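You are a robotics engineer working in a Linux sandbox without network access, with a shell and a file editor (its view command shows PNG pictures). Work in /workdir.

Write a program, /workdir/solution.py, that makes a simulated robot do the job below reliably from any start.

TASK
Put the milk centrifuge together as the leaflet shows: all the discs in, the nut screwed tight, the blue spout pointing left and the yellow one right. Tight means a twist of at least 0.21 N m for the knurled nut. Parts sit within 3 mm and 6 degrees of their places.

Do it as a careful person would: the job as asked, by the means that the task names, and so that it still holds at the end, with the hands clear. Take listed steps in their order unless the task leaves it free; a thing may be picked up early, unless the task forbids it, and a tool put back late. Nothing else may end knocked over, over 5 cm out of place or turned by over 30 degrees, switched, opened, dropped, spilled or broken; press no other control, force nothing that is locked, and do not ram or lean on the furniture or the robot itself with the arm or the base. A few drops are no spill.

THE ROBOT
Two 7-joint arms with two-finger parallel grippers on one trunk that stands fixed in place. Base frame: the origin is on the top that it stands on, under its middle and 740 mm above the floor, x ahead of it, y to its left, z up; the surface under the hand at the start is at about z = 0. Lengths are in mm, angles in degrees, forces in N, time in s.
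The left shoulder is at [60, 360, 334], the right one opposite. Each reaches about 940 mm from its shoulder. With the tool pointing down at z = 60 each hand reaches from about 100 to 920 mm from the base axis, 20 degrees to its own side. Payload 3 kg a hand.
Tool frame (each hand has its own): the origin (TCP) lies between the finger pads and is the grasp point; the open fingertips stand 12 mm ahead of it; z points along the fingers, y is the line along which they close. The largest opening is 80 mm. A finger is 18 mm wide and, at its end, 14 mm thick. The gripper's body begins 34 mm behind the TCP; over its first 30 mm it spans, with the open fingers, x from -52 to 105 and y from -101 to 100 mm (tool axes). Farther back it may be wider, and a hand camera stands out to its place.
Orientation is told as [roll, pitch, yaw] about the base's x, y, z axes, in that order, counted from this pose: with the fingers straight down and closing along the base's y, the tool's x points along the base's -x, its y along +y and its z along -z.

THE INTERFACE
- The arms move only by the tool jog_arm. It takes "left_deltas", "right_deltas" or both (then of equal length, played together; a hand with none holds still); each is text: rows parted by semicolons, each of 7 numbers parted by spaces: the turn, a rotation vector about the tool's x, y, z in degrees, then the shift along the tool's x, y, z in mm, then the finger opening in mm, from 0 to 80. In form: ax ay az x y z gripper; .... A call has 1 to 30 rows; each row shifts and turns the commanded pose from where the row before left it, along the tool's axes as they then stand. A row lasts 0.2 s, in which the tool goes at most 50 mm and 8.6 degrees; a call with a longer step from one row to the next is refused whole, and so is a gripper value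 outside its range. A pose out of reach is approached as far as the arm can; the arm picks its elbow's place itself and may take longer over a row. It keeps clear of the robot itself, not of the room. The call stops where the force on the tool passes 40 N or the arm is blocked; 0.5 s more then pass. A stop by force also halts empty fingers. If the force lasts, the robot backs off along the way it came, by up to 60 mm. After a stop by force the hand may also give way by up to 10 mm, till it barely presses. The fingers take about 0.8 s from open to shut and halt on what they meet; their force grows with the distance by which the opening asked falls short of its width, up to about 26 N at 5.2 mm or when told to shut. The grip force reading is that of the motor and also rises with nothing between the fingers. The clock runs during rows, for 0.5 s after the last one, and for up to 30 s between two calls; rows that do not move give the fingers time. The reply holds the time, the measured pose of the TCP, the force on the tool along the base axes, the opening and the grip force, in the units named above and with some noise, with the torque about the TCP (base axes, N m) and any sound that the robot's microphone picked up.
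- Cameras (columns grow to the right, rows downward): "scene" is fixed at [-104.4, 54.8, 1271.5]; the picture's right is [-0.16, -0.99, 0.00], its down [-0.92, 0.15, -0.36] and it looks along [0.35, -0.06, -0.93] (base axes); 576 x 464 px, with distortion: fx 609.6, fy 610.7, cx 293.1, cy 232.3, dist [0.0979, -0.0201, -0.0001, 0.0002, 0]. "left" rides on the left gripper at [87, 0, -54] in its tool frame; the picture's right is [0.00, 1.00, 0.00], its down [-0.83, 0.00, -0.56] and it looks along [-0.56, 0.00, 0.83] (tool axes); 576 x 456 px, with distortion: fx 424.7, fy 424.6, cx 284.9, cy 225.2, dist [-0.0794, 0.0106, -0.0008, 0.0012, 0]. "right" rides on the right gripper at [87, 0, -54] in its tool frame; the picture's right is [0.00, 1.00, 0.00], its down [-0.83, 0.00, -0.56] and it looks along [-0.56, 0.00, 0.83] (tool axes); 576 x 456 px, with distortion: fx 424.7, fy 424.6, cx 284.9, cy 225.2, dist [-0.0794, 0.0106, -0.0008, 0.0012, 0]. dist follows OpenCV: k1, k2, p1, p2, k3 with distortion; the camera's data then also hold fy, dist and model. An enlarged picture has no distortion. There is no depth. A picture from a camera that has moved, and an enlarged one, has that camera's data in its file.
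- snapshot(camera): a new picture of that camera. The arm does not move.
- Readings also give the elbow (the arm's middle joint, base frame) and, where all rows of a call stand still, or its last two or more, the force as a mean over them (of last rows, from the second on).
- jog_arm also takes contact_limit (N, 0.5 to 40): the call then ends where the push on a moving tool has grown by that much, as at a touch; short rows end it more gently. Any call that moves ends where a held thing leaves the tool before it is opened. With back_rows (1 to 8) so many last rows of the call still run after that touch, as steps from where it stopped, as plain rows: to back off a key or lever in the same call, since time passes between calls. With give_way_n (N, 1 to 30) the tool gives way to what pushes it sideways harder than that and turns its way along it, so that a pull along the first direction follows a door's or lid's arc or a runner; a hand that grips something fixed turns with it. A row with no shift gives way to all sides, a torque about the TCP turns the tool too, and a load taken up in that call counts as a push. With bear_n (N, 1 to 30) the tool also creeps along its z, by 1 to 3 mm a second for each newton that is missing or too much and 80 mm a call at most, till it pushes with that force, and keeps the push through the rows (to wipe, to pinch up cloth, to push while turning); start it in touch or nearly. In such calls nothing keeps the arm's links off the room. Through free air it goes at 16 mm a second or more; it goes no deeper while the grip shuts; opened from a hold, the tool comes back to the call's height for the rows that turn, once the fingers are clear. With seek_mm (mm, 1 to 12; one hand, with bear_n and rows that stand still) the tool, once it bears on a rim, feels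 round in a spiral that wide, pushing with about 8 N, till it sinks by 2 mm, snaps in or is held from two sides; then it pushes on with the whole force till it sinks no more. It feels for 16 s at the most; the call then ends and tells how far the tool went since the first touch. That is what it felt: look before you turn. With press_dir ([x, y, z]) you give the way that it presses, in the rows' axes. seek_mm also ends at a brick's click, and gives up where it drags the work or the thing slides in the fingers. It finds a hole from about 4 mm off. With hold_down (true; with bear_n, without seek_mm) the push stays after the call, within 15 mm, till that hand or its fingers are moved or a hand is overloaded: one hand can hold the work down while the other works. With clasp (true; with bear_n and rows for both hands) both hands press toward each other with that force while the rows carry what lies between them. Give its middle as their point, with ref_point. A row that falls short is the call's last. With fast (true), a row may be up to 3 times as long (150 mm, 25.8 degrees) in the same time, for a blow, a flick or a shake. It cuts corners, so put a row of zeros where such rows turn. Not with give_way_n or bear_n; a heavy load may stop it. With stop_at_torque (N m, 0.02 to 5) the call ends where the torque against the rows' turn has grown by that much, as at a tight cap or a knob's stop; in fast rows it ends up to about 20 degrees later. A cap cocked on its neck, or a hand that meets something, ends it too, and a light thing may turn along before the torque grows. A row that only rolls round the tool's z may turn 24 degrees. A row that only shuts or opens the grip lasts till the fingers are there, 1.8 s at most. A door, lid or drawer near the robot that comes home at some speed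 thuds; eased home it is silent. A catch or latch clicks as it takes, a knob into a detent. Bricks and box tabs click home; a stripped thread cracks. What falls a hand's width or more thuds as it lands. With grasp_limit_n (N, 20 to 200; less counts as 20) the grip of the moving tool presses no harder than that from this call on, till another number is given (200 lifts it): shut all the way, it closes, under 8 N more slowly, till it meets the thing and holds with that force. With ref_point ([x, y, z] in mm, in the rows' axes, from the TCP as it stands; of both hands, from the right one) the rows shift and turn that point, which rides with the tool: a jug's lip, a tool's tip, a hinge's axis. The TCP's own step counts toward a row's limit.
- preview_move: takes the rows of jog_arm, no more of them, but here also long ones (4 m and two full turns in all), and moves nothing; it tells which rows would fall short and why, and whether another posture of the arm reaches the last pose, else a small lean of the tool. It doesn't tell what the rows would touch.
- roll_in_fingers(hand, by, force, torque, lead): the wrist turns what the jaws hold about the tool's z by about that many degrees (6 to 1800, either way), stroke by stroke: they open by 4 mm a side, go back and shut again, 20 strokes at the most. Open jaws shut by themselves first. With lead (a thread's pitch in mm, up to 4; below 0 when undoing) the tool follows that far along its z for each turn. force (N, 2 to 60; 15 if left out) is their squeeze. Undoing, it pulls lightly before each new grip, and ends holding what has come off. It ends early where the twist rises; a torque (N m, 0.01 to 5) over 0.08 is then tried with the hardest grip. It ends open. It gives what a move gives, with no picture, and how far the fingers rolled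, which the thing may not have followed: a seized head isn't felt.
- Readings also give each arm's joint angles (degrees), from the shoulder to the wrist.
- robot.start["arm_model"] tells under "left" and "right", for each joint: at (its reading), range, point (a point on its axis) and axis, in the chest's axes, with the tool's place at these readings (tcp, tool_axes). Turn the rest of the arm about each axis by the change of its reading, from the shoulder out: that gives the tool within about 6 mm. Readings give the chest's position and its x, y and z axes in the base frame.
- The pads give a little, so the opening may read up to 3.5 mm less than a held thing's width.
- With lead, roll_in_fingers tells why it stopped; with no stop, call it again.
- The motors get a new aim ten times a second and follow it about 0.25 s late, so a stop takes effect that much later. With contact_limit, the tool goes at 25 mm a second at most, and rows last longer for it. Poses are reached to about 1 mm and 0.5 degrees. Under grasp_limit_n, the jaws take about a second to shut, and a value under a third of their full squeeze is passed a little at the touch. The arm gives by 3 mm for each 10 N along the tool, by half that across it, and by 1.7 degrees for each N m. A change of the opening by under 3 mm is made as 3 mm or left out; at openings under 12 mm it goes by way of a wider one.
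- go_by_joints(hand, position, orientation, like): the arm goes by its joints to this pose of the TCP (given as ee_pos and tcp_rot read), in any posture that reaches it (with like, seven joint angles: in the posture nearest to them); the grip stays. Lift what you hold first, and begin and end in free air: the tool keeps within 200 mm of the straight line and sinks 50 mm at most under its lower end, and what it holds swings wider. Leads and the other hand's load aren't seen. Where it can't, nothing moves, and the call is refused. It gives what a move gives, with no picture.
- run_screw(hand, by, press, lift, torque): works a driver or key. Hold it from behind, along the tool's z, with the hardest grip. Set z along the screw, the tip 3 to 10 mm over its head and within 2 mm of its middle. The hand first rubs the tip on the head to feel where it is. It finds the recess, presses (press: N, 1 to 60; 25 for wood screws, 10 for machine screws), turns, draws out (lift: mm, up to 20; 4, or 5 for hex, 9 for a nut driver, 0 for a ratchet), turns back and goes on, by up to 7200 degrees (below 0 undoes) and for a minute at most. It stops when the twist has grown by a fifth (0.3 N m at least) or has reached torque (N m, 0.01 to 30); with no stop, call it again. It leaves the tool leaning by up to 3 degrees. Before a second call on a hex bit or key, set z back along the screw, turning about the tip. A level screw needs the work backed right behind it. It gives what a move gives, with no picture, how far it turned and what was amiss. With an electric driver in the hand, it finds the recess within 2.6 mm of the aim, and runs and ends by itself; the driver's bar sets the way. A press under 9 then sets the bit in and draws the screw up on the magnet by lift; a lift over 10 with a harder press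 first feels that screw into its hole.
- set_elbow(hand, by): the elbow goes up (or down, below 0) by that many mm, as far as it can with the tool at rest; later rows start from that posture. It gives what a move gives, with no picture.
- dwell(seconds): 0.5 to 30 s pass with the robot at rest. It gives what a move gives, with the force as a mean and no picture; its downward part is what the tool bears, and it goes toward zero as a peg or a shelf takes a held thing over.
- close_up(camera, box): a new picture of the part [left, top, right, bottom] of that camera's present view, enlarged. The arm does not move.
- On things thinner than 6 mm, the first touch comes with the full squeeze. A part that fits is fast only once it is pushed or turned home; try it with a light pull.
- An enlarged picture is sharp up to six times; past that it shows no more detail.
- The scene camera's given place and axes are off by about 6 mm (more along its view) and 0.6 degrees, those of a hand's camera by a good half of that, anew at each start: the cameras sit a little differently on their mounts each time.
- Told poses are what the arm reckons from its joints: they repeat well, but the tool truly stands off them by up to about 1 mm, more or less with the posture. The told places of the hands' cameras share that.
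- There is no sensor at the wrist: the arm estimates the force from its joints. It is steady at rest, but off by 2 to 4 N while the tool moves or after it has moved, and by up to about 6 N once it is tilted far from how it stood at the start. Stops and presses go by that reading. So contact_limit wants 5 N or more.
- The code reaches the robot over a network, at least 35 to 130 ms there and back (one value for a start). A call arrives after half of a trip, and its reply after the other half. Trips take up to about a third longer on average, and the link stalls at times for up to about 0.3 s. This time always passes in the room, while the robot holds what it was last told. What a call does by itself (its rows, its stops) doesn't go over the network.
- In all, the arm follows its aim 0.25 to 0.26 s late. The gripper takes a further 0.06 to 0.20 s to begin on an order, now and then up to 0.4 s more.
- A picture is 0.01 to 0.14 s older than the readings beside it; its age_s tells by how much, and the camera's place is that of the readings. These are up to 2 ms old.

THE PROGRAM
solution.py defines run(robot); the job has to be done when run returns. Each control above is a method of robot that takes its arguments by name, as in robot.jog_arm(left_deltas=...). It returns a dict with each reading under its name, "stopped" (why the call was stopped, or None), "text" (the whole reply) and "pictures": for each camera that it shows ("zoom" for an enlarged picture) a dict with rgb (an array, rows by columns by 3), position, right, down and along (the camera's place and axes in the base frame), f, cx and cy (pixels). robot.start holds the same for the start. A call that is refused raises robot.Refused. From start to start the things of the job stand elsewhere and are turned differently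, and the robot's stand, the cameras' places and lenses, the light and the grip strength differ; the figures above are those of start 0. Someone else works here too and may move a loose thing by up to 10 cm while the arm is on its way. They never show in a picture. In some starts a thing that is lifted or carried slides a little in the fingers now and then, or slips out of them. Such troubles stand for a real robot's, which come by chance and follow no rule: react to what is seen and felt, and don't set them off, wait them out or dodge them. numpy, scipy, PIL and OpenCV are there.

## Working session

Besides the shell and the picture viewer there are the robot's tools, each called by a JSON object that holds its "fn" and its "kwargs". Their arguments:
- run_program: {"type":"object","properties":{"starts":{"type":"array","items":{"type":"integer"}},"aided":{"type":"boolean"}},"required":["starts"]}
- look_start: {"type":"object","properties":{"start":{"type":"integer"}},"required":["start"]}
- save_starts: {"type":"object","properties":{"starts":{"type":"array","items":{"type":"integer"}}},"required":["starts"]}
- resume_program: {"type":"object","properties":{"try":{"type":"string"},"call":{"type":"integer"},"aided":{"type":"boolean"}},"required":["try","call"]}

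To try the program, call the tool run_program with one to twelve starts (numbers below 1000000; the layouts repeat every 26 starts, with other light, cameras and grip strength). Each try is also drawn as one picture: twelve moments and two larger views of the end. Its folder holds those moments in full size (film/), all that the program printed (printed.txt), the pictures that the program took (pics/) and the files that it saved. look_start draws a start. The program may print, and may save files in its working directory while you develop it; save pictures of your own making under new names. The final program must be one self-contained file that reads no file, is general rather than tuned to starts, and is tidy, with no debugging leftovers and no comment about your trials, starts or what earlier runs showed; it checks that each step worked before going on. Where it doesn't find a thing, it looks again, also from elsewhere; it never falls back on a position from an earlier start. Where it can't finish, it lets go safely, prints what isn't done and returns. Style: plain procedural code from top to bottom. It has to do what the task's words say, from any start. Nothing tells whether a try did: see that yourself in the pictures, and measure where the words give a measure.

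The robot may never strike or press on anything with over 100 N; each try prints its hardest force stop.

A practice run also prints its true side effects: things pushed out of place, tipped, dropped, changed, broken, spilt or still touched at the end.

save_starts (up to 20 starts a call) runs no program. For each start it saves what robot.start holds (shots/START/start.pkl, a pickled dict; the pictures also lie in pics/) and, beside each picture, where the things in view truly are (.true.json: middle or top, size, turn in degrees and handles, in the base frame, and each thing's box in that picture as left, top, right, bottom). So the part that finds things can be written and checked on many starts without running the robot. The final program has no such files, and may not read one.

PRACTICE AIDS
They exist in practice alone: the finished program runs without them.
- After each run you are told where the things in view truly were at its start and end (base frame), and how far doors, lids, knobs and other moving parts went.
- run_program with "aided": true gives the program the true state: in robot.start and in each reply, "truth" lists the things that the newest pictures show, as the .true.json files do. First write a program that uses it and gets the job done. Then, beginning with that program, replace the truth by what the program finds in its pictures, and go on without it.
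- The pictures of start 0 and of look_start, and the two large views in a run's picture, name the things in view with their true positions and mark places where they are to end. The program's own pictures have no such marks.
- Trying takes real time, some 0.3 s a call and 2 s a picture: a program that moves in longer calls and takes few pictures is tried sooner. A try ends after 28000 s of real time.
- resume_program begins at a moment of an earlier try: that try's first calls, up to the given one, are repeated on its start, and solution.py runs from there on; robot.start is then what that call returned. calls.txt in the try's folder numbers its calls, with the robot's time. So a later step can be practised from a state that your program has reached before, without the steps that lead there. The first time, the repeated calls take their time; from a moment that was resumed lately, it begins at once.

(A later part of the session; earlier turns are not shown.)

```bash
cd /workdir && cat src/d_vision.py src/e_survey.py
```

```text
# ---------------------------------------------------------------- seeing

def nudge(x):
    """The small motion of six numbers: a shift and a turn."""
    return pose(x[:3], spin(x[3:6]))


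def told_pose(picture):
    axes = np.column_stack([picture['right'], picture['down'], picture['along']])
    return pose(picture['position'], Rotation.from_matrix(axes).as_matrix())


def view_of(camera, picture):
    """A picture without distortion, with its edges and with the pixels that fingers leave free."""
    lens = np.array([[picture['f'], 0, picture['cx']], [0, picture.get('fy', picture['f']), picture['cy']],
                     [0, 0, 1]], float)
    rgb = np.asarray(picture['rgb'], np.float32)
    maps = cv2.initUndistortRectifyMap(lens, np.array(picture.get('dist', np.zeros(5)), float), None, lens,
                                       rgb.shape[1::-1], cv2.CV_32FC1)
    rgb = np.maximum(cv2.remap(rgb, *maps, cv2.INTER_CUBIC, borderMode=cv2.BORDER_REPLICATE), 0)
    soft = cv2.GaussianBlur(12 * np.sqrt(rgb + 8), (0, 0), 0.8)
    dx, dy = cv2.Sobel(soft, cv2.CV_32F, 1, 0, scale=1 / 8), cv2.Sobel(soft, cv2.CV_32F, 0, 1, scale=1 / 8)
    slopes = np.dstack([(dx * dx).sum(2), (dx * dy).sum(2), (dy * dy).sum(2)])
    grain = np.sqrt(np.percentile(slopes[..., 0] + slopes[..., 2], 35))
    free = np.pad(np.ones(np.array(rgb.shape[:2]) - 6, np.uint8), 3)
    # The camera's place is taken from the tool's reading, by which the hand is also moved.
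    T = pose(tool(camera)[:3, 3], (told_pose(picture) @ np.linalg.inv(now.mounts[camera]))[:3, :3])
    view = Record(camera=camera, rgb=rgb, lens=lens, tool=T, told=T @ now.mounts[camera], slopes=slopes,
                  faint=1.5 + 1.5 * grain, free=free)
    to_camera, half = np.linalg.inv(eye_of(view)) @ T, now.reading[camera + '_width'] / 2
    for side in (-1, 1):
        finger = [(x, side * (half + y), z) for x in (-11.5, 11.5)
                  for y, z in ((-1.5, 14), (16, 14), (17, -4), (27, -20), (-1.5, -20))]
        hull = cv2.convexHull(np.round(pixels(view, apply(to_camera, finger))).astype(np.int32))
        cv2.fillConvexPoly(free, hull, 0)
    return view


def eye_of(view):
    """The pose of the camera that took a view."""
    return view.told @ now.corrections[view.camera]


def pixels(view, points):
    """Where points that are given in the camera's frame show in its picture."""
    image = points @ view.lens.T
    return image[..., :2] / np.maximum(image[..., 2:], 1)


def sample(image, places):
    places = np.clip(places, -9, 9999).astype(np.float32)
    return cv2.remap(image, places.reshape(len(places), -1, 2), None, cv2.INTER_LINEAR).reshape(
        places.shape[:-1] + image.shape[2:])


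def edge_strength(view, slopes, nx, ny):
    """How surely (0 to 1) there is an edge that runs across the direction (nx, ny)."""
    across = slopes[..., 0] * nx * nx + 2 * slopes[..., 1] * nx * ny + slopes[..., 2] * ny * ny
    strength = np.sqrt(np.maximum(4 * across - 3 * (slopes[..., 0] + slopes[..., 2]), 0))
    return strength ** 2 / (strength + view.faint) / (strength + view.faint / 2)


def edges_near(view, places, normals, offsets):
    """The strongest edges along each normal: their offsets in pixels and their strengths."""
    track = places[:, None] + offsets[:, None] * normals[:, None]
    sure = edge_strength(view, sample(view.slopes, track), normals[:, :1], normals[:, 1:])
    rise = cv2.GaussianBlur((sure / (1.001 - sure)).astype(np.float32), (5, 1), 1)
    before, here, after = rise[:, :-2], rise[:, 1:-1], rise[:, 2:]
    peak = (here > before) & (here >= after) & (sample(view.free, track[:, 1:-1]) > 0)
    where = offsets[1:-1] + 0.25 * (after - before) / np.maximum(2 * here - before - after, 1e-6)
    weight = np.where(peak, here / (1 + here), 0)
    best = np.argsort(-weight, 1)[:, :8]
    return np.take_along_axis(np.where(peak, where, 0), best, 1), np.take_along_axis(weight, best, 1)


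def seen_edges(view, part, T, covers):
    """The edge points of a part (posed in the camera's frame) that show, with their normals."""
    eye = np.linalg.inv(T)[:3, 3]
    points, directions = outline(part, eye)
    for cover, C in covers:
        to_cover = np.linalg.inv(C) @ eye_of(view)
        seen = ~hidden(cover, apply(to_cover @ T, points), to_cover[:3, 3])
        points, directions = points[seen], directions[seen]
    if len(points) == 0:
        return points, points[:, :2]
    places = pixels(view, apply(T, points))
    along = unit(pixels(view, apply(T, points + 0.1 * directions)) - places)
    seen = sample(view.free, places) > 0
    return points[seen], along[seen, ::-1] * (1, -1)


def match(views, part, placing, spread, covers=()):
    """Lays a part's edges over those of the views.

    placing(x, view) is the part's pose in the view's camera frame for the unknowns x, which lie
    about as far from zero as spread says. Covers (part, pose) may hide it. Gives x and the share
    of the edges that the pictures bear out.
    """
    spread = np.array(spread, float)
    x, support = np.zeros(len(spread)), 0.0
    for share, blurs in ((1, (2.5, 1.5)), (0.25, (1.5, 1.0, 0.7)), (0.03, (0.7, 0.6))):
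        sights = []
        for view in views:
            points, normals = seen_edges(view, part, placing(x, view), covers)
            if len(points) > 10:
                places = [pixels(view, apply(placing(x + step, view), points))
                          for step in np.vstack([0 * x, np.diag(spread) / 50])]
                slope = ((np.array(places[1:]) - places[0]) * normals).sum(-1).T * 50
                sights.append((view, places[0], normals, slope))
        if not sights:
            return x, 0.0
        slope = np.vstack([sight[3] for sight in sights])
        reach = np.ceil(min(2 * share * np.median(length(slope)), 60)) + 4
        offsets = np.arange(-reach, reach + 0.1, 0.5)
        where, weight = map(np.vstack, zip(*(edges_near(*sight[:3], offsets) for sight in sights)))
        rows = np.arange(len(slope))
        tries = share * now.dice.normal(size=(1500 if share > 0.1 else 20, len(x)))
        tries[0] = 0
        for blur in blurs:
            pulls = weight[:, None] * np.exp(-0.5 * ((offsets[:, None] - where[:, None]) / blur) ** 2)
            pull, target = pulls.max(-1), np.take_along_axis(where, pulls.argmax(-1), 1)
            pull[:, [0, -1]] = 0
            for _ in range(4):
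                bins = np.clip(2 * (tries @ slope.T + reach) + 0.5, 0, len(offsets) - 1).astype(int)
                supports = pull[rows, bins].mean(1)
                order = np.argsort(0.004 * length(tries + x / spread) ** 2 - supports)[:40]
                best, support, bins = tries[order[0]], supports[order[0]], bins[order]
                weighted = (150 / len(rows) * pull[rows, bins])[..., None] * slope
                tries = np.linalg.solve(
                    np.swapaxes(weighted, 1, 2) @ slope + np.eye(len(x)),
                    ((weighted * target[rows, bins][..., None]).sum(1) - x / spread)[..., None])[..., 0]
        x = x + best * spread
    return x, support


def locate(views, name, guess, spread, covers=(), axes=np.eye(3), pivot=np.zeros(3)):
    """A part's pose near the guess, and how well the views bear it out.

    The spread holds three shifts and three turns, along the axes and about the pivot, a point in
    the part's own frame.
    """
    free = np.flatnonzero(spread)
    frame = pose(apply(guess, pivot), axes)

    def moved(x):
        return frame @ nudge(x @ np.eye(6)[free]) @ np.linalg.inv(frame) @ guess

    x, support = match(views, PARTS[name], lambda x, view: np.linalg.inv(eye_of(view)) @ moved(x),
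                       np.array(spread)[free], covers)
    return moved(x), support


# ---------------------------------------------------------------- finding things on the table

# Colours relative to the table top, as logarithms: red to green, blue to green, brightness.
COLOURS = [('grey', 0, 0, -0.2), ('grey', 0.03, -0.05, 0.5), ('black', 0.02, 0.02, -0.85),
           ('red', 0.6, -0.22, -0.1), ('red', 1.1, -0.15, -0.3), ('gold', 0.26, -0.72, -0.2),
           ('wood', 0.25, -0.36, 0), ('blue', -0.33, 0.31, -0.1), ('green', -0.28, -0.24, -0.25)]
CELL, CHART_CORNER, CHART_SIZE = 2.0, np.array([40.0, -860.0]), (390, 860)


def table_colour(views):
    return np.median(np.vstack([view.rgb[::8, ::8].reshape(-1, 3) for view in views]), 0)


def colour_mask(view, colour):
    """Where a view has that colour; what is narrow and darker than its surroundings counts as dark."""
    if not hasattr(view, 'colours'):
        c = np.log((cv2.blur(view.rgb, (2, 2)) + 4) / (now.table[view.camera] + 4))
        c = np.dstack([c[..., 0] - c[..., 1], c[..., 2] - c[..., 1], c.mean(2)])
        view.colours = np.argmin([length((c - known[1:]) * (1, 1, 0.35)) for known in COLOURS], 0)
        around = cv2.morphologyEx(c[..., 2], cv2.MORPH_CLOSE, np.ones((35, 35)))
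        view.dark = ((c[..., 2] < np.minimum(around - 0.16, 0)) & (length(c[..., :2]) < 0.3)).astype(np.float32)
    if colour == 'dark':
        return view.dark
    return np.array([known[0] == colour for known in COLOURS], np.float32)[view.colours]


def edge_mask(view, direction):
    """How surely an edge of about that direction in the picture lies at or next to each pixel."""
    if not hasattr(view, 'edges'):
        view.edges = [cv2.dilate(edge_strength(view, view.slopes, -dy, dx).astype(np.float32), np.ones((3, 3)))
                      for dx, dy, _ in heading(np.arange(0, 180, 15))]
    return view.edges[round(np.degrees(np.arctan2(direction[1], direction[0])) / 15) % 12]


def chart(views, points, mask):
    """For each place on the table: the mean of mask(view, index) at the points, set out from there."""
    total = np.zeros(CHART_SIZE[::-1] + (2,), np.float32)
    for view in views:
        eye = eye_of(view)
        rays = np.array([(u, v, 1) for u in (0, view.free.shape[1]) for v in (0, view.free.shape[0])])
        rays = rays @ np.linalg.inv(view.lens).T @ eye[:3, :3].T
        cells = (eye[:2, 3] + rays[:, :2] * eye[2, 3] / np.maximum(-rays[:, 2:], 0.2) - CHART_CORNER) / CELL
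        low, high = np.clip([cells.min(0), cells.max(0)], 0, CHART_SIZE).astype(int)
        free = view.free.astype(np.float32)
        for index, point in enumerate(points if np.all(high > low) else ()):
            origin = point + [*(CHART_CORNER + CELL * low), 0] - eye[:3, 3]
            warp = view.lens @ eye[:3, :3].T @ np.column_stack([CELL * X, CELL * Y, origin])
            total[low[1]:high[1], low[0]:high[0]] += cv2.warpPerspective(
                cv2.merge([mask(view, index) * free, free]), warp, tuple(map(int, high - low)),
                flags=cv2.WARP_INVERSE_MAP | cv2.INTER_LINEAR)
    return total[..., 0] / np.maximum(total[..., 1], 0.8 * len(points))


def colour_chart(views, colour, points):
    masks = {id(view): colour_mask(view, colour) for view in views}
    return chart(views, points, lambda view, _: masks[id(view)])


def colour_share(views, part, T, points):
    """How much of the given points of a part has its colour."""
    right = seen = 0
    for view in views:
        places = pixels(view, apply(np.linalg.inv(eye_of(view)) @ T, points))
        right += (sample(colour_mask(view, part.colour), places) * sample(view.free, places)).sum()
        seen += sample(view.free, places).sum()
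    return right / max(seen, 1)


def rests(name):
    """The poses in which a part may be met on the table, but for its place."""
    if name == 'tap':
        return [pose(0 * Z, turn(2, yaw)) @ T for T, yaws in ((np.eye(4), 180), (LYING, 360))
                for yaw in range(0, yaws, 12)]
    return [pose(height * Z) for height in ((0, ON_PEG) if 'disc' in name else (0,))]


def proposals(views, name):
    """Poses at which the views show something like that part, best first."""
    part, found = PARTS[name], []
    for T in rests(name):
        points, directions = outline(part, apply(np.linalg.inv(T), (0.1, 0, 450)))
        points, directions = apply(T, points), directions @ T[:3, :3].T
        chosen = np.flatnonzero(np.abs(directions[:, 2]) < 0.2)
        if 'spout' in name:
            chosen = chosen[length(points[chosen, :2]) < part.radius + 0.1]
        chosen = now.dice.permutation(chosen)[:45]
        score = chart(views, points[chosen],
                      lambda view, index: edge_mask(view, directions[chosen[index]] @ view.told[:3, :3]))
        score *= np.minimum(colour_chart(views, part.colour, apply(T, part.patch)) + 0.3, 1)
        tops = np.argwhere((score == cv2.dilate(score, np.ones((9, 9)))) & (score > 0.15))
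        found += [(score[j, i], pose([*(CHART_CORNER + CELL * np.array([i, j])), 0]) @ T) for j, i in tops]
    return [T for _, T in sorted(found, key=lambda item: -item[0])]


def showing(views, name, T):
    """The views that show a good share of the part."""
    part = PARTS[name]
    rim = np.vstack([part.radius * heading(np.arange(0, 360, 30)) + z * Z for z in (0, part.height)])
    return [view for view in views
            if sample(view.free, pixels(view, apply(np.linalg.inv(eye_of(view)) @ T, rim))).mean() > 0.6]


def spout_yaw(views, name, T):
    """The way that a spout points, roughly, from its colour."""
    tube = PARTS[name].bars[0]
    top = apply(tube.pose, [(x, y, tube.half[2]) for x in (-10, 0, 10, 20) for y in (-8, 0, 8)])
    yaws = np.arange(0, 360, 3)
    shares = [colour_share(views, PARTS[name], T @ pose(0 * Z, turn(2, yaw)), top) for yaw in yaws]
    return yaws[np.argmax(sum(np.roll(shares, k) for k in range(-2, 3)))]


def examine(views, name, guess):
    """A thing of that name near the guess, with a score for how well the views bear it out."""
    views = showing(views, name, guess)
    part = PARTS[name]
    if 'spout' in name and views:
        guess = guess @ pose(0 * Z, turn(2, spout_yaw(views, name, guess)))
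    spread = [2, 2, 0, 0, 0, 5 if part.bars else 0]
    if 'disc' in name and guess[2, 3] < ON_PEG - 5:
        spread[2:5] = 2.5, 7, 7
    T, support = locate(views, name, guess, spread, pivot=part.height / 2 * Z)
    share = max((colour_share([view], part, T, part.patch) for view in views), default=0)
    doubts = sum(other.name == name and apart(other.pose, T) < 15 for other in now.mistaken)
    return Record(name=name, pose=T, support=support, score=support * min(share + 0.3, 1) * 0.75 ** doubts)


def overlaps(thing, others):
    middles = [apply(each.pose, PARTS[each.name].height / 2 * Z)[:2] for each in [thing, *others]]
    return any(length(middle - middles[0]) < 0.8 * max(PARTS[thing.name].radius, PARTS[other.name].radius, 25)
               for other, middle in zip(others, middles[1:]))


def find(views, names, known):
    """As many of the named things as the views show apart from the known ones."""
    options = []
    for name in dict.fromkeys(names):
        tried = []
        for T in proposals(views, name):
            guess = Record(name=name, pose=T)
            if len(tried) < 2 * names.count(name) + 4 and not overlaps(guess, known) and could_be(guess) and all(
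                    apart(T, other) > 8 or abs(T[2, 3] - other[2, 3]) > 5 for other in tried):
                tried.append(T)
                options.append(examine(views, name, T))
    found = []
    for thing in sorted(options, key=lambda thing: -thing.score):
        wanted = names.count(thing.name) > sum(other.name == thing.name for other in found)
        if wanted and thing.score > 0.22 and not overlaps(thing, found) and could_be(thing):
            found.append(thing)
    now.options=options
    return found


def in_the_open(T):
    """Whether a place lies on the free part of the table."""
    x, y, _ = apply(np.linalg.inv(now.leaflet), T[:3, 3])
    return (x < 0 or abs(y) > 210) and x < 200 and abs(y) < 635 and apart(T, now.machine) > 65


def could_be(thing):
    """Whether there is room for a thing where it seems to be."""
    if thing.name == 'tap':
        rod = apply(thing.pose, np.arange(4, 80, 10)[:, None] * Z)
        if room_gap(rod, np.full(len(rod), 4), np.vstack([now.fixtures, ROBOT_POSTS - (0, 0, 12, 0)])) < 0:
            return False
    return in_the_open(thing.pose)
```

```bash
cd /workdir && cat src/f_motion.py src/g_task.py
```

```text
# ---------------------------------------------------------------- moving

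class Setback(Exception):
    """A step did not go as it should."""


def call(control, **arguments):
    reply = getattr(now.robot, control)(**arguments)
    now.reading.update(reply)
    note_reply(control, arguments, reply)
    return reply


def joints(hand):
    return np.array(now.reading[hand + '_joint angles'], float)


def tool(hand):
    R = Rotation.from_euler('xyz', now.reading[hand + '_tcp_rot'], degrees=True).as_matrix()
    return pose(now.reading[hand + '_ee_pos'] + now.offsets[hand], R @ DOWN)


def width(hand):
    return now.reading[hand + '_width']


def look(hand):
    return view_of(hand, call('snapshot', camera=hand)['pictures'][hand])


def rows_to(hand, goal, step):
    """Rows that lead the tool straight to the goal."""
    start = tool(hand)
    shift, swing = goal[:3, 3] - start[:3, 3], spin_of(start[:3, :3].T @ goal[:3, :3])
    count = int(max(length(shift) / step, length(swing) / min(step, 7))) + 1
    return [[*swing / count, *shift / count @ start[:3, :3] @ spin(swing * k / count), now.opening[hand]]
            for k in range(count)]


def as_deltas(hand, rows):
    return {hand + '_deltas': ';'.join(' '.join('%.3f' % v for v in row) for row in rows)}


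def play(hand, rows, **options):
    """Runs the rows; gives why they were stopped, or None."""
    for first in range(0, len(rows), 30):
        stopped = call('jog_arm', **as_deltas(hand, rows[first:first + 30]), **options)['stopped']
        if stopped:
            return stopped
    return None


def still(hand, count):
    return [[0, 0, 0, 0, 0, 0, now.opening[hand]]] * count


def jog(hand, goal, step=30, **options):
    return play(hand, rows_to(hand, goal, step), **options)


def reaches(hand, goal):
    """Whether the tool can go straight there."""
    return 'short' not in now.robot.preview_move(**as_deltas(hand, rows_to(hand, goal, 30)))['text']


def settle(hand, goal, within=0.6):
    """Brings the tool to the goal as exactly as the arm can."""
    for attempt in range(7):
        stopped = jog(hand, goal, 20)
        if apart(tool(hand), goal) < (within if attempt < 3 else 0.4 * attempt) and abs(tool(hand) - goal)[2, 3] < 1.5:
            return
        if stopped:
            break
    raise Setback('the %s hand does not get where it should' % hand)


def lower(hand, goal, gently):
    """Lowers the tool to the goal or until it touches, for the last few mm gently."""
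    for _ in range(3):
        height = tool(hand)[2, 3]
        stopped = height > goal[2, 3] + gently + 1 and jog(hand, raised(goal, gently), 3, contact_limit=9)
        stopped = stopped or jog(hand, goal, 1, contact_limit=6)
        note('   lower', (stopped or '')[:60], tool(hand)[2, 3] - goal[2, 3])
        if not stopped or tool(hand)[2, 3] < goal[2, 3] + gently + 1 or tool(hand)[2, 3] > height - 1:
            return


def set_fingers(hand, opening):
    now.opening[hand] = opening
    play(hand, still(hand, 3))


def posts_of(thing):
    """Upright posts (x, y, radius, top) that cover a thing."""
    part = PARTS[thing.name]
    corners = np.vstack([part.profile, (part.profile + np.roll(part.profile, 1, 0)) / 2])
    posts = [(0, 0, r, z) for r, z in corners
             if not np.any((corners[:, 0] >= r) & (corners[:, 1] >= z) & (corners.sum(1) > r + z))]
    posts += [(piece.pose[0, 3] + k * piece.half[0], 0, 1.3 * piece.half[1] + piece.coat,
               piece.corners[:, 2].max() + piece.coat) for piece in part.bars for k in (-0.8, -0.4, 0, 0.4, 0.8)]
    posts = np.array(posts, float)
    tops = apply(thing.pose, posts[:, [0, 1, 3]])
    return np.column_stack([tops[:, :2], posts[:, 2], tops[:, 2] + posts[:, 2] * length(thing.pose[:2, 2])])


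def obstacles(without=()):
    things = [thing for thing in now.loose + now.stack if not any(thing is other for other in without)]
    return np.vstack([now.fixtures] + [posts_of(thing) for thing in things])


def load_balls(name, grip):
    """Balls in the tool's frame round a part that is held with that pose."""
    part = PARTS[name]
    rims = [max(part.radius - 8, 0) * heading(np.arange(0, 360, 36)) + z * Z for z in (10, part.height - 6)]
    points = apply(grip, np.vstack(rims + [piece.corners for piece in part.bars]))
    return np.column_stack([points, np.full(len(points), 12)])


def riding(hand):
    """Balls round the fingers and what they hold."""
    if now.held and now.held.hand == hand:
        return np.vstack([finger_balls(width(hand)), load_balls(now.held.name, now.held.grip)])
    return finger_balls(width(hand))


def best_posture(hand, poses, posts, berth=0):
    """The easiest posture for the first pose from which the arm goes on to the others.

    Gives its ease and the joint angles; the other arm is taken to be at rest.
    """
    q = postures(hand, poses[0])
    ease = -0.06 * np.abs(q[:, [0, 2, 4]]).sum(1) - 0.01 * np.abs(q - joints(hand)).sum(1)
    worst, here = np.full(len(q), 99.0), q
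    for T in poses:
        options = postures(hand, T)
        if len(options) == 0 or len(q) == 0:
            return -np.inf, None
        steps = length(here[:, None] - options)
        here = options[steps.argmin(1)]
        gap = gaps(hand, here, np.zeros((0, 4)), posts, RESTING)
        room = np.maximum(3 * (gap[:, 1] - berth) + 3, 2 + (gap[:, 1] - berth) / 3)
        worst = np.minimum.reduce([worst, slack(here), gap[:, 0] - 2.5, room, 3 * gap[:, 2], 70 - steps.min(1)])
    ease = np.where(worst > 1, ease + 20 * np.log(np.clip(worst, 1, 20)), -np.inf)
    return ease.max(), q[ease.argmax()]


def swing(hand, q, splits=2):
    """One move by the joints; where the robot finds no way it is tried in halves."""
    T = tool_at(hand, q)
    angles = Rotation.from_matrix(T[:3, :3] @ DOWN).as_euler('xyz', degrees=True)
    try:
        reply = call('go_by_joints', hand=hand, position=T[:3, 3].tolist(), orientation=angles.tolist(),
                     like=q.tolist())
    except now.robot.Refused:
        note('refused', hand, joints(hand), q)
        if splits == 0:
            note(now.robot.preview_move(**as_deltas(hand, rows_to(hand, T, 30)))['text'])
            return np.abs(joints(hand) - q).max() < 25 and reaches(hand, T) and not jog(hand, T, 20)
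        return swing(hand, (joints(hand) + q) / 2, splits - 1) and swing(hand, q, splits - 1)
    if reply['stopped']:
        raise Setback('the %s arm was stopped on its way: %s' % (hand, reply['stopped']))
    return True


def travel(hand, q):
    """Takes the arm to that posture, clear of everything, with the other one out of the way."""
    if q is not RESTING:
        rest(OTHER[hand])
    for _ in range(3):
        route = way(hand, q, riding(hand), obstacles())
        if route and all(swing(hand, piece) for goal in route for piece in pieces(hand, joints(hand), goal)):
            return
    raise Setback('the %s arm finds no way' % hand)


def rest(hand):
    if np.abs(joints(hand) - RESTING).max() > 12:
        travel(hand, RESTING)


# ---------------------------------------------------------------- getting to know the place

def look_down(hand, place, height):
    """A view from straight above the place, or None if the hand cannot get there."""
    options = []
    for yaw in range(-180, 180, 30):
        R = pointing(yaw, 34)
        ease, q = best_posture(hand, [pose([*place, height] - R @ now.mounts[hand][:3, 3], R)], obstacles(), 25)
        options.append((ease - 0.15 * abs(yaw), q))
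    for ease, q in sorted(options, key=lambda option: -option[0])[:2]:
        if ease > -20:
            with suppress(Setback):
                travel(hand, q)
                return look(hand)
    return None


def find_machine():
    for hand, y in (('left', 0), ('right', -100), ('left', 200), ('right', -300)):
        view = look_down(hand, (320, y), 520)
        if view is not None:
            now.table[hand] = table_colour([view])
            for T in proposals([view], 'machine')[:3]:
                T, support = locate([view], 'machine', T, (3, 3, 4, 0, 0, 0))
                if support > 0.2 and colour_share([view], PARTS['machine'], T, PARTS['machine'].patch) > 0.5:
                    return raised(T, -T[2, 3])
    raise Setback('the machine is not to be seen')


def look_round(hand, lift):
    """Views of the machine with the hand turned about over it."""
    facing = np.degrees(np.arctan2(*(now.machine[:3, 3] - MIRROR[hand] @ SHOULDER)[1::-1]))
    views = []
    for choices in ([(330, 0, 20), (300, 0, 25), (300, 30, 20), (300, -30, 20)],
                    [(235, yaw, 0) for yaw in (-105, -90, -70, -50)],
                    [(235, 0, 0)],
                    [(235, yaw, 0) for yaw in (105, 90, 70, 50)]):
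        for height, yaw, pitch in choices:
            T = pose(now.machine[:3, 3] + (height + lift) * Z, pointing(facing + yaw, pitch))
            ease, q = best_posture(hand, [T], obstacles())
            if ease > 5:
                travel(hand, q)
                views.append(look(hand))
                break
    return views


def calibrate(hand):
    """Finds how the hand's camera sits, and makes both arms agree on the machine's place."""
    views = look_round(hand, 0)
    sightings = [locate([view], 'machine', now.machine, (6, 6, 4, 0, 0, 0))[0][:3, 3] for view in views]
    middle = np.mean(sightings, 0) * (1, 1, 0)
    x, support = match(views, PARTS['machine'],
                       lambda x, view: np.linalg.inv(view.told @ nudge(x)) @ pose(middle + [x[6], x[7], 0]),
                       (3, 3, 3, 0.3, 0.3, 0.3, 2, 2))
    note('calibrated', hand, len(views), x, support, middle[:2] + x[6:])
    if len(views) < 3 or support < 0.25:
        raise Setback('the %s camera could not be calibrated' % hand)
    now.corrections[hand] = nudge(x)
    if hand == HANDS[0]:
        now.machine[:2, 3] = middle[:2] + x[6:]
    now.offsets[hand][:2] = now.machine[:2, 3] - middle[:2] - x[6:]
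    return views


def machine_yaw(views):
    """The way that the machine is turned, from the bolts in its foot."""
    yaws = np.arange(-30, 30.1, 0.5)
    bright = np.zeros(len(yaws))
    for view in views:
        bolts = now.machine[:3, 3] + 62 * heading(yaws[:, None] + (45, 135, 225, 315)) + 12 * Z
        places = pixels(view, apply(np.linalg.inv(eye_of(view)), bolts))
        red = cv2.GaussianBlur(view.rgb[..., 0] * view.free, (0, 0), 2)
        bright += sample(red, places).sum(1)
    return yaws[bright.argmax()]


def box(T, low, high):
    """The six planes (normal, distance) round a box."""
    normals = np.vstack([T[:3, :3].T, -T[:3, :3].T])
    return np.column_stack([normals, np.concatenate([high, -np.array(low)]) + normals @ T[:3, 3]])


def wooden_things(views):
    """The solids and posts of the peg board and of the block."""
    wood = (colour_chart(views, 'wood', np.array([10 * Z])) > 0.5).astype(np.uint8)
    wood = cv2.morphologyEx(wood, cv2.MORPH_OPEN, np.ones((3, 3)))
    solids, posts = [], []
    for contour in cv2.findContours(wood, cv2.RETR_EXTERNAL, cv2.CHAIN_APPROX_NONE)[0]:
        middle, size, yaw = cv2.minAreaRect(contour)
        T, half = pose([*(CHART_CORNER + CELL * np.array(middle)), 0], turn(2, yaw)), CELL * np.array(size) / 2
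        if half.min() > 18 and in_the_open(T):
            note('wood', T[:2, 3], 2 * half, yaw)
            solids.append(box(T, [*-half, -50], [*half, 10]))
            counts = np.maximum(np.round(half / 41), 1)
            posts += [(*apply(T, (x, y, 0))[:2], 17, 36) for x in 82 * (np.arange(counts[0]) - counts[0] / 2 + 0.5)
                      for y in 82 * (np.arange(counts[1]) - counts[1] / 2 + 0.5)]
    return solids, posts


def survey():
    """Calibrates the cameras, and finds the machine, the parts and all that is in the way."""
    walls = [np.array([[-1.0, 0, 0, -835]]), np.array([[0.0, 1, 0, -600]])]
    now.solids = walls + [box(np.eye(4), (560, -600, 0), (860, 600, 290))]
    now.fixtures = np.array([(310, y, 90, 170) for y in (-200, -100, 0, 100)], float)
    for hand in HANDS:
        jog(hand, raised(tool(hand), np.clip(450 - tool(hand)[2, 3], 0, 150)))
    now.machine = find_machine()
    x, y, _ = now.machine[:3, 3]
    walls[1][0, 3] = y - 700
    now.fixtures = np.array([(x, y, 70, 85), (x, y, 10, 160)])
    views, near_views = [], []
    for hand, side in zip(HANDS, (1, -1)):
        near_views += calibrate(hand)
        own = [look_down(hand, (ahead, y + side * aside), 520)
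               for ahead, aside in ((290, 150), (560, 150), (560, 430), (290, 430))]
        own = [view for view in own if view is not None]
        now.table[hand] = table_colour(own or near_views[-3:])
        views += own
    now.machine[:3, :3] = turn(2, machine_yaw(near_views))
    now.leaflet, support = locate(views, 'leaflet', pose([x + 292, y - 8, 0]), (15, 15, 0, 0, 0, 1.5))
    note('machine yaw', yaw_of(now.machine), 'leaflet', now.leaflet[:2, 3], support)
    face = PARTS['leaflet'].bars[0].pose
    tent = np.vstack([box(now.leaflet, (-3, -213, 0), (200, 213, 272)),
                      box(now.leaflet @ face, (-200, -300, -300), (200, 300, 3))[2]])
    solids, pegs = wooden_things(views)
    now.solids = walls + [tent] + solids
    body = [(0, 0, 70, 12), (0, 0, 54, 72), (-48, -18, 17, 55), (-48, 0, 17, 55), (-48, 18, 17, 55)]
    cord = [(ahead, 0, 9, top) for ahead, top in ((60, 32), (75, 30), (90, 24), (105, 14), (120, 10), (135, 10), (150, 10))]
    now.fixtures = np.array([(*apply(now.machine, (a, b, 0))[:2], r, top) for a, b, r, top in body + cord] + pegs)
    now.stack = [Record(name='machine', pose=now.machine)]
    now.loose = find(views, ORDER, [])
    note('found', [(thing.name, *thing.pose[:3, 3].round().tolist(), round(float(thing.score), 2)) for thing in now.loose])
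```

```bash
cd /workdir && cat src/h_pick.py
```

```text
# ---------------------------------------------------------------- keeping track of the loose parts

def missing():
    """The names of the parts whose whereabouts are not known."""
    names = list(ORDER)
    for thing in now.stack[1:] + now.loose + ([now.held] if now.held else []):
        names.remove(thing.name)
    return names


def forget(thing):
    now.loose = [other for other in now.loose if other is not thing]


def lose(thing, why):
    """Notes that a thing is not where it was taken to be."""
    forget(thing)
    now.mistaken.append(thing)
    now.hints = [thing.pose[:2, 3]]
    raise Setback(why)


def search(hints):
    """Looks for the missing parts, first where the hints say and then all over the table."""
    y = now.machine[1, 3]
    around = [hint + 130 * heading(angle)[:2] for hint in hints for angle in (0, 90, 180, 270)]
    all_over = [(ahead, y + aside) for aside in (-480, -240, 0, 240, 480) for ahead in (250, 520)]
    for place in [*hints, *around, *all_over]:
        if not missing():
            return
        hand = 'left' if place[1] > 0 else 'right'
        view = look_down(hand, place, 430) or look_down(OTHER[hand], place, 430)
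        if view:
            found = find([view], missing(), now.loose)
            note('search', np.array(place), missing(), [(t.name, t.pose[:3, 3], round(float(t.score), 2)) for t in found])
            now.loose += found
    now.mistaken = []


def review(hand, thing):
    """Makes sure that a thing and its neighbours still are where they were; says whether they are."""
    view = look_down(hand, thing.pose[:2, 3], 430)
    moved = []
    for other in now.loose if view else ():
        if apart(other.pose, thing.pose) < 170 + PARTS[other.name].radius and showing([view], other.name, other.pose):
            seen = examine([view], other.name, other.pose)
            note('   review', other.name, seen.support, apart(seen.pose, other.pose))
            if seen.support < 0.2 or apart(seen.pose, other.pose) > 6:
                note('moved?', other.name, other.pose[:3, 3], seen.pose[:3, 3], seen.support)
                moved.append(other)
    for other in moved:
        forget(other)
    if moved:
        search([other.pose[:2, 3] for other in moved])
    return not moved


def measure(view, thing, spread):
    """Measures a loose thing anew from close by."""
    part = PARTS[thing.name]
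    swivel, lean = 3 * bool(part.bars), 1.5 * (thing.name != 'tap')
    T, support = locate([view], thing.name, thing.pose, (spread, spread, 1, lean, lean, swivel), pivot=part.height / 2 * Z)
    note('measured', thing.name, T[:3, 3], (T - thing.pose)[:3, 3], 'tilt', tilt_of(T), support)
    for height in (0, ON_PEG):
        if abs(T[2, 3] - height) < 3 and tilt_of(T) < 3.5:
            level = pose([*T[:2, 3], height], turn(2, yaw_of(T)))
            T, support = locate([view], thing.name, level, (1, 1, 0.2, 0, 0, swivel))
            note('   level', T[:3, 3], support)
    remember(view, thing.name, T)
    if support < 0.22:
        lose(thing, 'the %s is not where it was' % thing.name)
    thing.pose = T


# ---------------------------------------------------------------- planning a grip

# The hand's pitch and its height over the grip, in the order in which they are tried.
APPROACHES = [(0, 65), (20, 65), (42, 65), (0, 25), (32, 45), (-8, 45)]


def seat_of(name):
    """Where the next part of that name belongs."""
    height = HANDLING[name].seat + 3.5 * sum(thing.name == name for thing in now.stack)
    yaw = yaw_of(now.machine) + (-90 if name == 'yellow spout' else 90)
    return pose(now.machine[:3, 3] + height * Z, turn(2, yaw))


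def lying(thing):
    return tilt_of(thing.pose) > 45


def clearance(thing):
    """How far above its grip the fingers are clear of a thing."""
    tips = 15 if 'spout' in thing.name else HANDLING[thing.name].tips
    return 25 if lying(thing) else PARTS[thing.name].height + 5 - tips


def grips(thing, pitch):
    """The ways to hold a thing with the hand at that pitch.

    Each gives the tool's pose in the thing's frame, the width between the pads, and whether the
    thing can be put into the machine with it.
    """
    name, how = thing.name, HANDLING[thing.name]
    tips = pose(-turn(1, pitch) @ (9 * np.sign(pitch), 0, -FINGER_AHEAD), pointing(0, pitch))
    if lying(thing):
        for x, z, yaws, span in ((0, 75, (90, -90), 44), (0, 55, (90, -90), 8), (0, 30, (90, -90), 8),
                                 (14, 75, (0, 180), 14), (-14, 75, (0, 180), 14)):
            for yaw in yaws:
                yield pose((x, -6, z), turn(0, -90) @ turn(2, yaw)) @ tips, span, (span, yaw) == (44, -90) and pitch > 40
        return
    final = {'ring': pitch > 40, 'nut': pitch == 0, 'float': pitch == 0, 'blue spout': False}.get(name, True)
    for side in (1, -1) if how.out else (1,):
        for yaw in range(0, 360, 90 if name == 'tap' else 15):
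            T = pose(0 * Z, turn(2, yaw)) @ pose((0, side * how.out, how.tips), turn(0, -side * how.lean)) @ tips
            if 'spout' not in name or abs(wrap(yaw + side * 90)) > 35:
                yield T, 44 if name == 'tap' and yaw % 180 else how.width, final
    if 'spout' in name:
        yield pose((84 - 0.3 * pitch, 0, 27), pointing(0, pitch)), 21, pitch > 35 or name == 'yellow spout'
        if pitch == 0:
            yield pose((84, 0, 27), pointing(180)), 21, True


def lowest(name, grip, seat):
    """The lowest height to which a held part's foot is taken; discs slide down the rest of the way."""
    if name == 'disc':
        return max(127 - np.linalg.inv(grip)[2, 3], seat[2, 3] - 2.5)
    return seat[2, 3] + {'ring': 1.5, 'nut': 6}.get(name, -2.5)


def placing(hand, name, grip):
    """The easiest way to bring a held part to its seat: the ease, the posture over it and the seat."""
    options, hover = [], max(posts_of(thing)[:, 3].max() for thing in now.stack) + 30
    for yaw in {'tap': (0, 180), 'blue spout': (0,), 'yellow spout': (0,)}.get(name, range(0, 360, 30)):
        seat = seat_of(name) @ pose(0 * Z, turn(2, yaw))
        heights = hover, lowest(name, grip, seat)
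        poses = [raised(seat, height - seat[2, 3]) @ np.linalg.inv(grip) for height in heights]
        if name == 'nut':
            poses += [poses[1] @ pose(0 * Z, turn(2, roll)) for roll in np.linspace(0, STROKE, 6)[1:]]
        options.append((*best_posture(hand, poses, obstacles(now.stack)), seat))
    return max(options, key=lambda option: option[0])


def finger_room(T, opening, posts):
    """The gap between the open fingers at T and what stands round them."""
    balls = finger_balls(opening)
    middles = apply(T, balls[:, :3])
    under = (middles[:, 2] - balls[:, 3]).min() + 3
    return min(room_gap(middles, balls[:, 3], posts), 10 * under if under < 0 else 99)


def pick_plans(thing, posts, final):
    """Ways to pick a thing up, best first; if final, only those with which it can be put in."""
    plans = []
    for pitch, hover in APPROACHES:
        hover, places = max(hover, clearance(thing) + 5), {}
        for index, (hold, span, fit) in enumerate(grips(thing, pitch)):
            T, grip, opening = thing.pose @ hold, np.linalg.inv(hold), span + HANDLING[thing.name].spare
            room = finger_room(T, opening, posts)
            for hand in HANDS if fit or not final else ():
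                ease, q = best_posture(hand, [raised(T, hover), T], posts)
                kind = (hand, index if PARTS[thing.name].bars else round(grip[1, 3]))
                if ease > -np.inf and kind not in places:
                    places[kind] = placing(hand, thing.name, grip)[0] if final else 50
                if ease > -np.inf and places[kind] > -np.inf:
                    ease += 0.5 * places[kind] + 2 * min(room, 8) + 10 * min(room, 0) - 0.4 * abs(pitch)
                    plans.append(Record(thing=thing, hand=hand, grip=grip, span=span, opening=opening, posture=q,
                                        ease=ease, room=room, pitch=pitch, hover=hover))
        if ease_of(plans) > 50:
            break
    return sorted(plans, key=lambda plan: -plan.ease)


def ease_of(plans):
    return max([plan.ease for plan in plans], default=-np.inf)


# ---------------------------------------------------------------- picking up

def in_tool(view, name, guess, spread, covers=()):
    """A held part's pose in the tool's frame, and how well the view bears it out."""
    T, support = locate([view], name, view.tool @ guess, spread, covers, view.tool[:3, :3], np.linalg.inv(guess)[:3, 3])
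    return np.linalg.inv(view.tool) @ T, support


def check_grip(view, covers=()):
    """Follows how the held part has slid in the fingers since they shut on it."""
    held = now.held
    same, support = in_tool(view, held.name, held.seen, (0.1, 0.1, 0.1, 0.1, 0.1, 0), covers)
    slid, better = in_tool(view, held.name, held.seen, (2, 0.7, 3, 1.5, 4, 2 * bool(PARTS[held.name].bars)), covers)
    note('in hand', held.name, 'same', support, 'slid', better, (slid - held.seen)[:3, 3], spin_of((slid @ np.linalg.inv(held.seen))[:3, :3]), width(held.hand))
    remember(view, held.name, view.tool @ slid)
    if max(support, better) < 0.17 or width(held.hand) < 0.4 * held.span:
        raise Setback('the %s has slipped' % held.name)
    if better > 1.15 * support + 0.02:
        held.grip, held.seen = slid @ np.linalg.inv(held.seen) @ held.grip, slid


def grasp(thing, hand, grip, span):
    """Lowers the open fingers round a thing and shuts them; says whether they hold it."""
    name, goal, opening = thing.name, thing.pose @ np.linalg.inv(grip), now.opening[hand]
    settle(hand, raised(goal, clearance(thing)))
    lower(hand, goal, 3)
    note('down', (tool(hand) - goal)[:3, 3], now.reading[hand + '_force'])
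    if tool(hand)[2, 3] > goal[2, 3] + 5:
        raise Setback('the fingers do not get down to the %s' % name)
    set_fingers(hand, 0)
    note('shut', width(hand), now.reading[hand + '_grip_force'], now.reading[hand + '_force'])
    if not max(span - 5, 0.4 * span) < width(hand) < span + 2.5:
        set_fingers(hand, opening)
        return False
    view, swivel = look(hand), 1.5 * bool(PARTS[name].bars)
    T, support = locate([view], name, thing.pose, (1, 1, 0.2, 0.2, 0.2, swivel), pivot=np.linalg.inv(grip)[:3, 3])
    grip = np.linalg.inv(view.tool) @ T
    seen, better = in_tool(view, name, grip, (1, 0.7, 1, 1, 1.5, swivel))
    now.held = Record(name=name, hand=hand, span=span, grip=seen if better > 1.4 * support else grip, seen=seen, home=T)
    note('gripped', grip[:3, 3], (T - thing.pose)[:3, 3], support, 'free', (seen - grip)[:3, 3], spin_of((seen @ np.linalg.inv(grip))[:3, :3]), better)
    remember(view, name, T)
    return True


def approach(plans):
    """Brings a hand over the thing that the plans are for; gives the plan that it follows."""
    thing = plans[0].thing
    if not review(plans[0].hand, thing):
        raise Setback('something has been moved')
    for plan in plans[now.retries % 2::2][:4] or plans:
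        with suppress(Setback):
            note('plan', thing.name, plan.hand, plan.posture, 'pitch', plan.pitch, 'span', plan.span, plan.ease, plan.room)
            travel(plan.hand, plan.posture)
            if reaches(plan.hand, thing.pose @ np.linalg.inv(plan.grip)):
                return plan
    raise Setback('no hand gets to the %s' % thing.name)


def pick(plans):
    plan = approach(plans)
    thing, hand = plan.thing, plan.hand
    set_fingers(hand, plan.opening)
    measure(look(hand), thing, 3)
    jog(hand, raised(thing.pose @ np.linalg.inv(plan.grip), clearance(thing)))
    measure(look(hand), thing, 1)
    if not grasp(thing, hand, plan.grip, plan.span):
        lose(thing, 'the fingers have missed the %s' % thing.name)
    forget(thing)
    if jog(hand, raised(tool(hand), 22), 4) or jog(hand, raised(tool(hand), plan.hover - 22), 15):
        raise Setback('the %s does not come up' % thing.name)
    check_grip(look(hand))


def release():
    """Opens the fingers a little and draws the hand up."""
    hand = now.held.hand
    set_fingers(hand, now.held.span + (5 if now.held.name == 'float' else 9))
    now.held = None
    jog(hand, raised(tool(hand), 25), 5)
    jog(hand, raised(tool(hand), 40))


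def free_places(name, home):
    """Poses at which a part would have room on the table, clear of the machine; the best first."""
    rest_pose = pose(0 * Z) if tilt_of(home) < 45 else pose(-40 * Y) @ LYING
    reach = max([PARTS[name].radius + 25] + [length(piece.corners).max() for piece in PARTS[name].bars])
    spots = np.array([(x, now.machine[1, 3] + y, 0) for x in range(240, 640, 20) for y in range(-560, 561, 20)])
    posts = np.vstack([obstacles(), ROBOT_POSTS + (0, 0, 50, 0), (*now.machine[:2, 3], 110, 300)])
    room = room_gap(spots[:, None] + 5 * Z, np.array([reach]), posts)
    worth = np.minimum(room, 50) - 0.05 * length(spots - home[:3, 3])
    chosen = []
    for spot in spots[np.argsort(-worth)][room[np.argsort(-worth)] > 0]:
        if len(chosen) < 8 and all(length(spot - other) > 70 for other in chosen):
            chosen.append(spot)
    return [[pose(spot, turn(2, yaw)) @ rest_pose for yaw in range(0, 360, 30)] for spot in chosen]


def put_aside():
    """Sets the held part down on a free spot of the table, from where it is easily put in."""
    held, posts, options = now.held, obstacles(), []
    for poses in free_places(held.name, held.home):
        tools = [T @ np.linalg.inv(held.grip) for T in poses]
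        ways = [(*best_posture(held.hand, [raised(T, 65), T], posts), T) for T in tools]
        for ease, q, T in sorted(ways, key=lambda option: -option[0])[:8 if PARTS[held.name].bars else 1]:
            if ease > 10:
                again = pick_plans(Record(name=held.name, pose=T @ held.grip), posts, True)
                options.append((min(ease + 30, ease_of(again)), q, T))
        if any(option[0] > 65 for option in options):
            break
    if not options:
        raise Setback('there is no room to put the %s down' % held.name)
    ease, q, T = max(options, key=lambda option: option[0])
    home = T @ held.grip
    note('aside', held.name, home[:3, 3], yaw_of(home), ease)
    travel(held.hand, q)
    with suppress(Setback):
        check_grip(look(held.hand))
    T = home @ np.linalg.inv(held.grip)
    jog(held.hand, raised(T, 14))
    lower(held.hand, raised(T, -3), 7)
    if width(held.hand) < 0.4 * held.span:
        raise Setback('the %s has slipped' % held.name)
    home[:2, 3] = (tool(held.hand) @ held.grip)[:2, 3]
    now.loose.append(Record(name=held.name, pose=home))
    release()


def shift(thing):
    """Moves a thing to a better place on the table; says whether it could."""
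    plans = pick_plans(thing, obstacles([thing]), False)
    if plans:
        pick(plans)
        put_aside()
    return bool(plans)


def covering(thing):
    """The loose things that lean on this one."""
    return [other for other in now.loose if other.pose[2, 3] > thing.pose[2, 3] + 1.5 and tilt_of(other.pose) > 3
            and not lying(other)
            and apart(thing.pose, other.pose) < PARTS[thing.name].radius + PARTS[other.name].radius - 1]


def make_room(name):
    """Moves aside what could hardly be reached once that part is on the machine."""
    posts = np.vstack([obstacles(now.loose), posts_of(Record(name=name, pose=seat_of(name)))])
    for thing in list(now.loose):
        if thing.name != name and apart(thing.pose, now.machine) < 250 and any(thing is other for other in now.loose):
            later = ease_of(pick_plans(thing, posts, False))
            if later < 30 and ease_of(pick_plans(thing, obstacles([thing]), False)) > later + 20:
                note('make room', thing.name, later)
                shift(thing)


def fetch(name):
    """Picks up a part of that name, after moving away whatever hinders that."""
    for _ in range(4):
        if name in missing():
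            search(now.hints)
        things = [thing for thing in now.loose if thing.name == name]
        if not things:
            raise Setback('the %s is not to be found' % name)
        things.sort(key=lambda thing: 99 * len(covering(thing)) - thing.pose[2, 3] + 9 * now.retries * now.dice.random())
        thing, plans = things[0], []
        if covering(thing) and shift(covering(thing)[0]):
            continue
        for other in things:
            if ease_of(plans) < 50 and (other is thing or not covering(other)):
                plans = max(plans, pick_plans(other, obstacles([other]), True), key=ease_of)
        thing = plans[0].thing if plans else thing
        if ease_of(plans) < 35:
            if ease_of(pick_plans(thing, obstacles([thing]), False)) > ease_of(plans) + 35 and shift(thing):
                continue
            neighbours = sorted((other for other in now.loose if other is not thing), key=lambda other: apart(other.pose, thing.pose))
            helpful = [other for other in neighbours[:3] if apart(other.pose, thing.pose) < 200
                       and ease_of(pick_plans(thing, obstacles([thing, other]), False)) > max(ease_of(plans) + 35, 0)]
            if helpful and shift(helpful[0]):
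                continue
        if plans:
            return pick(plans)
    raise Setback('no hand gets to the %s' % name)
```

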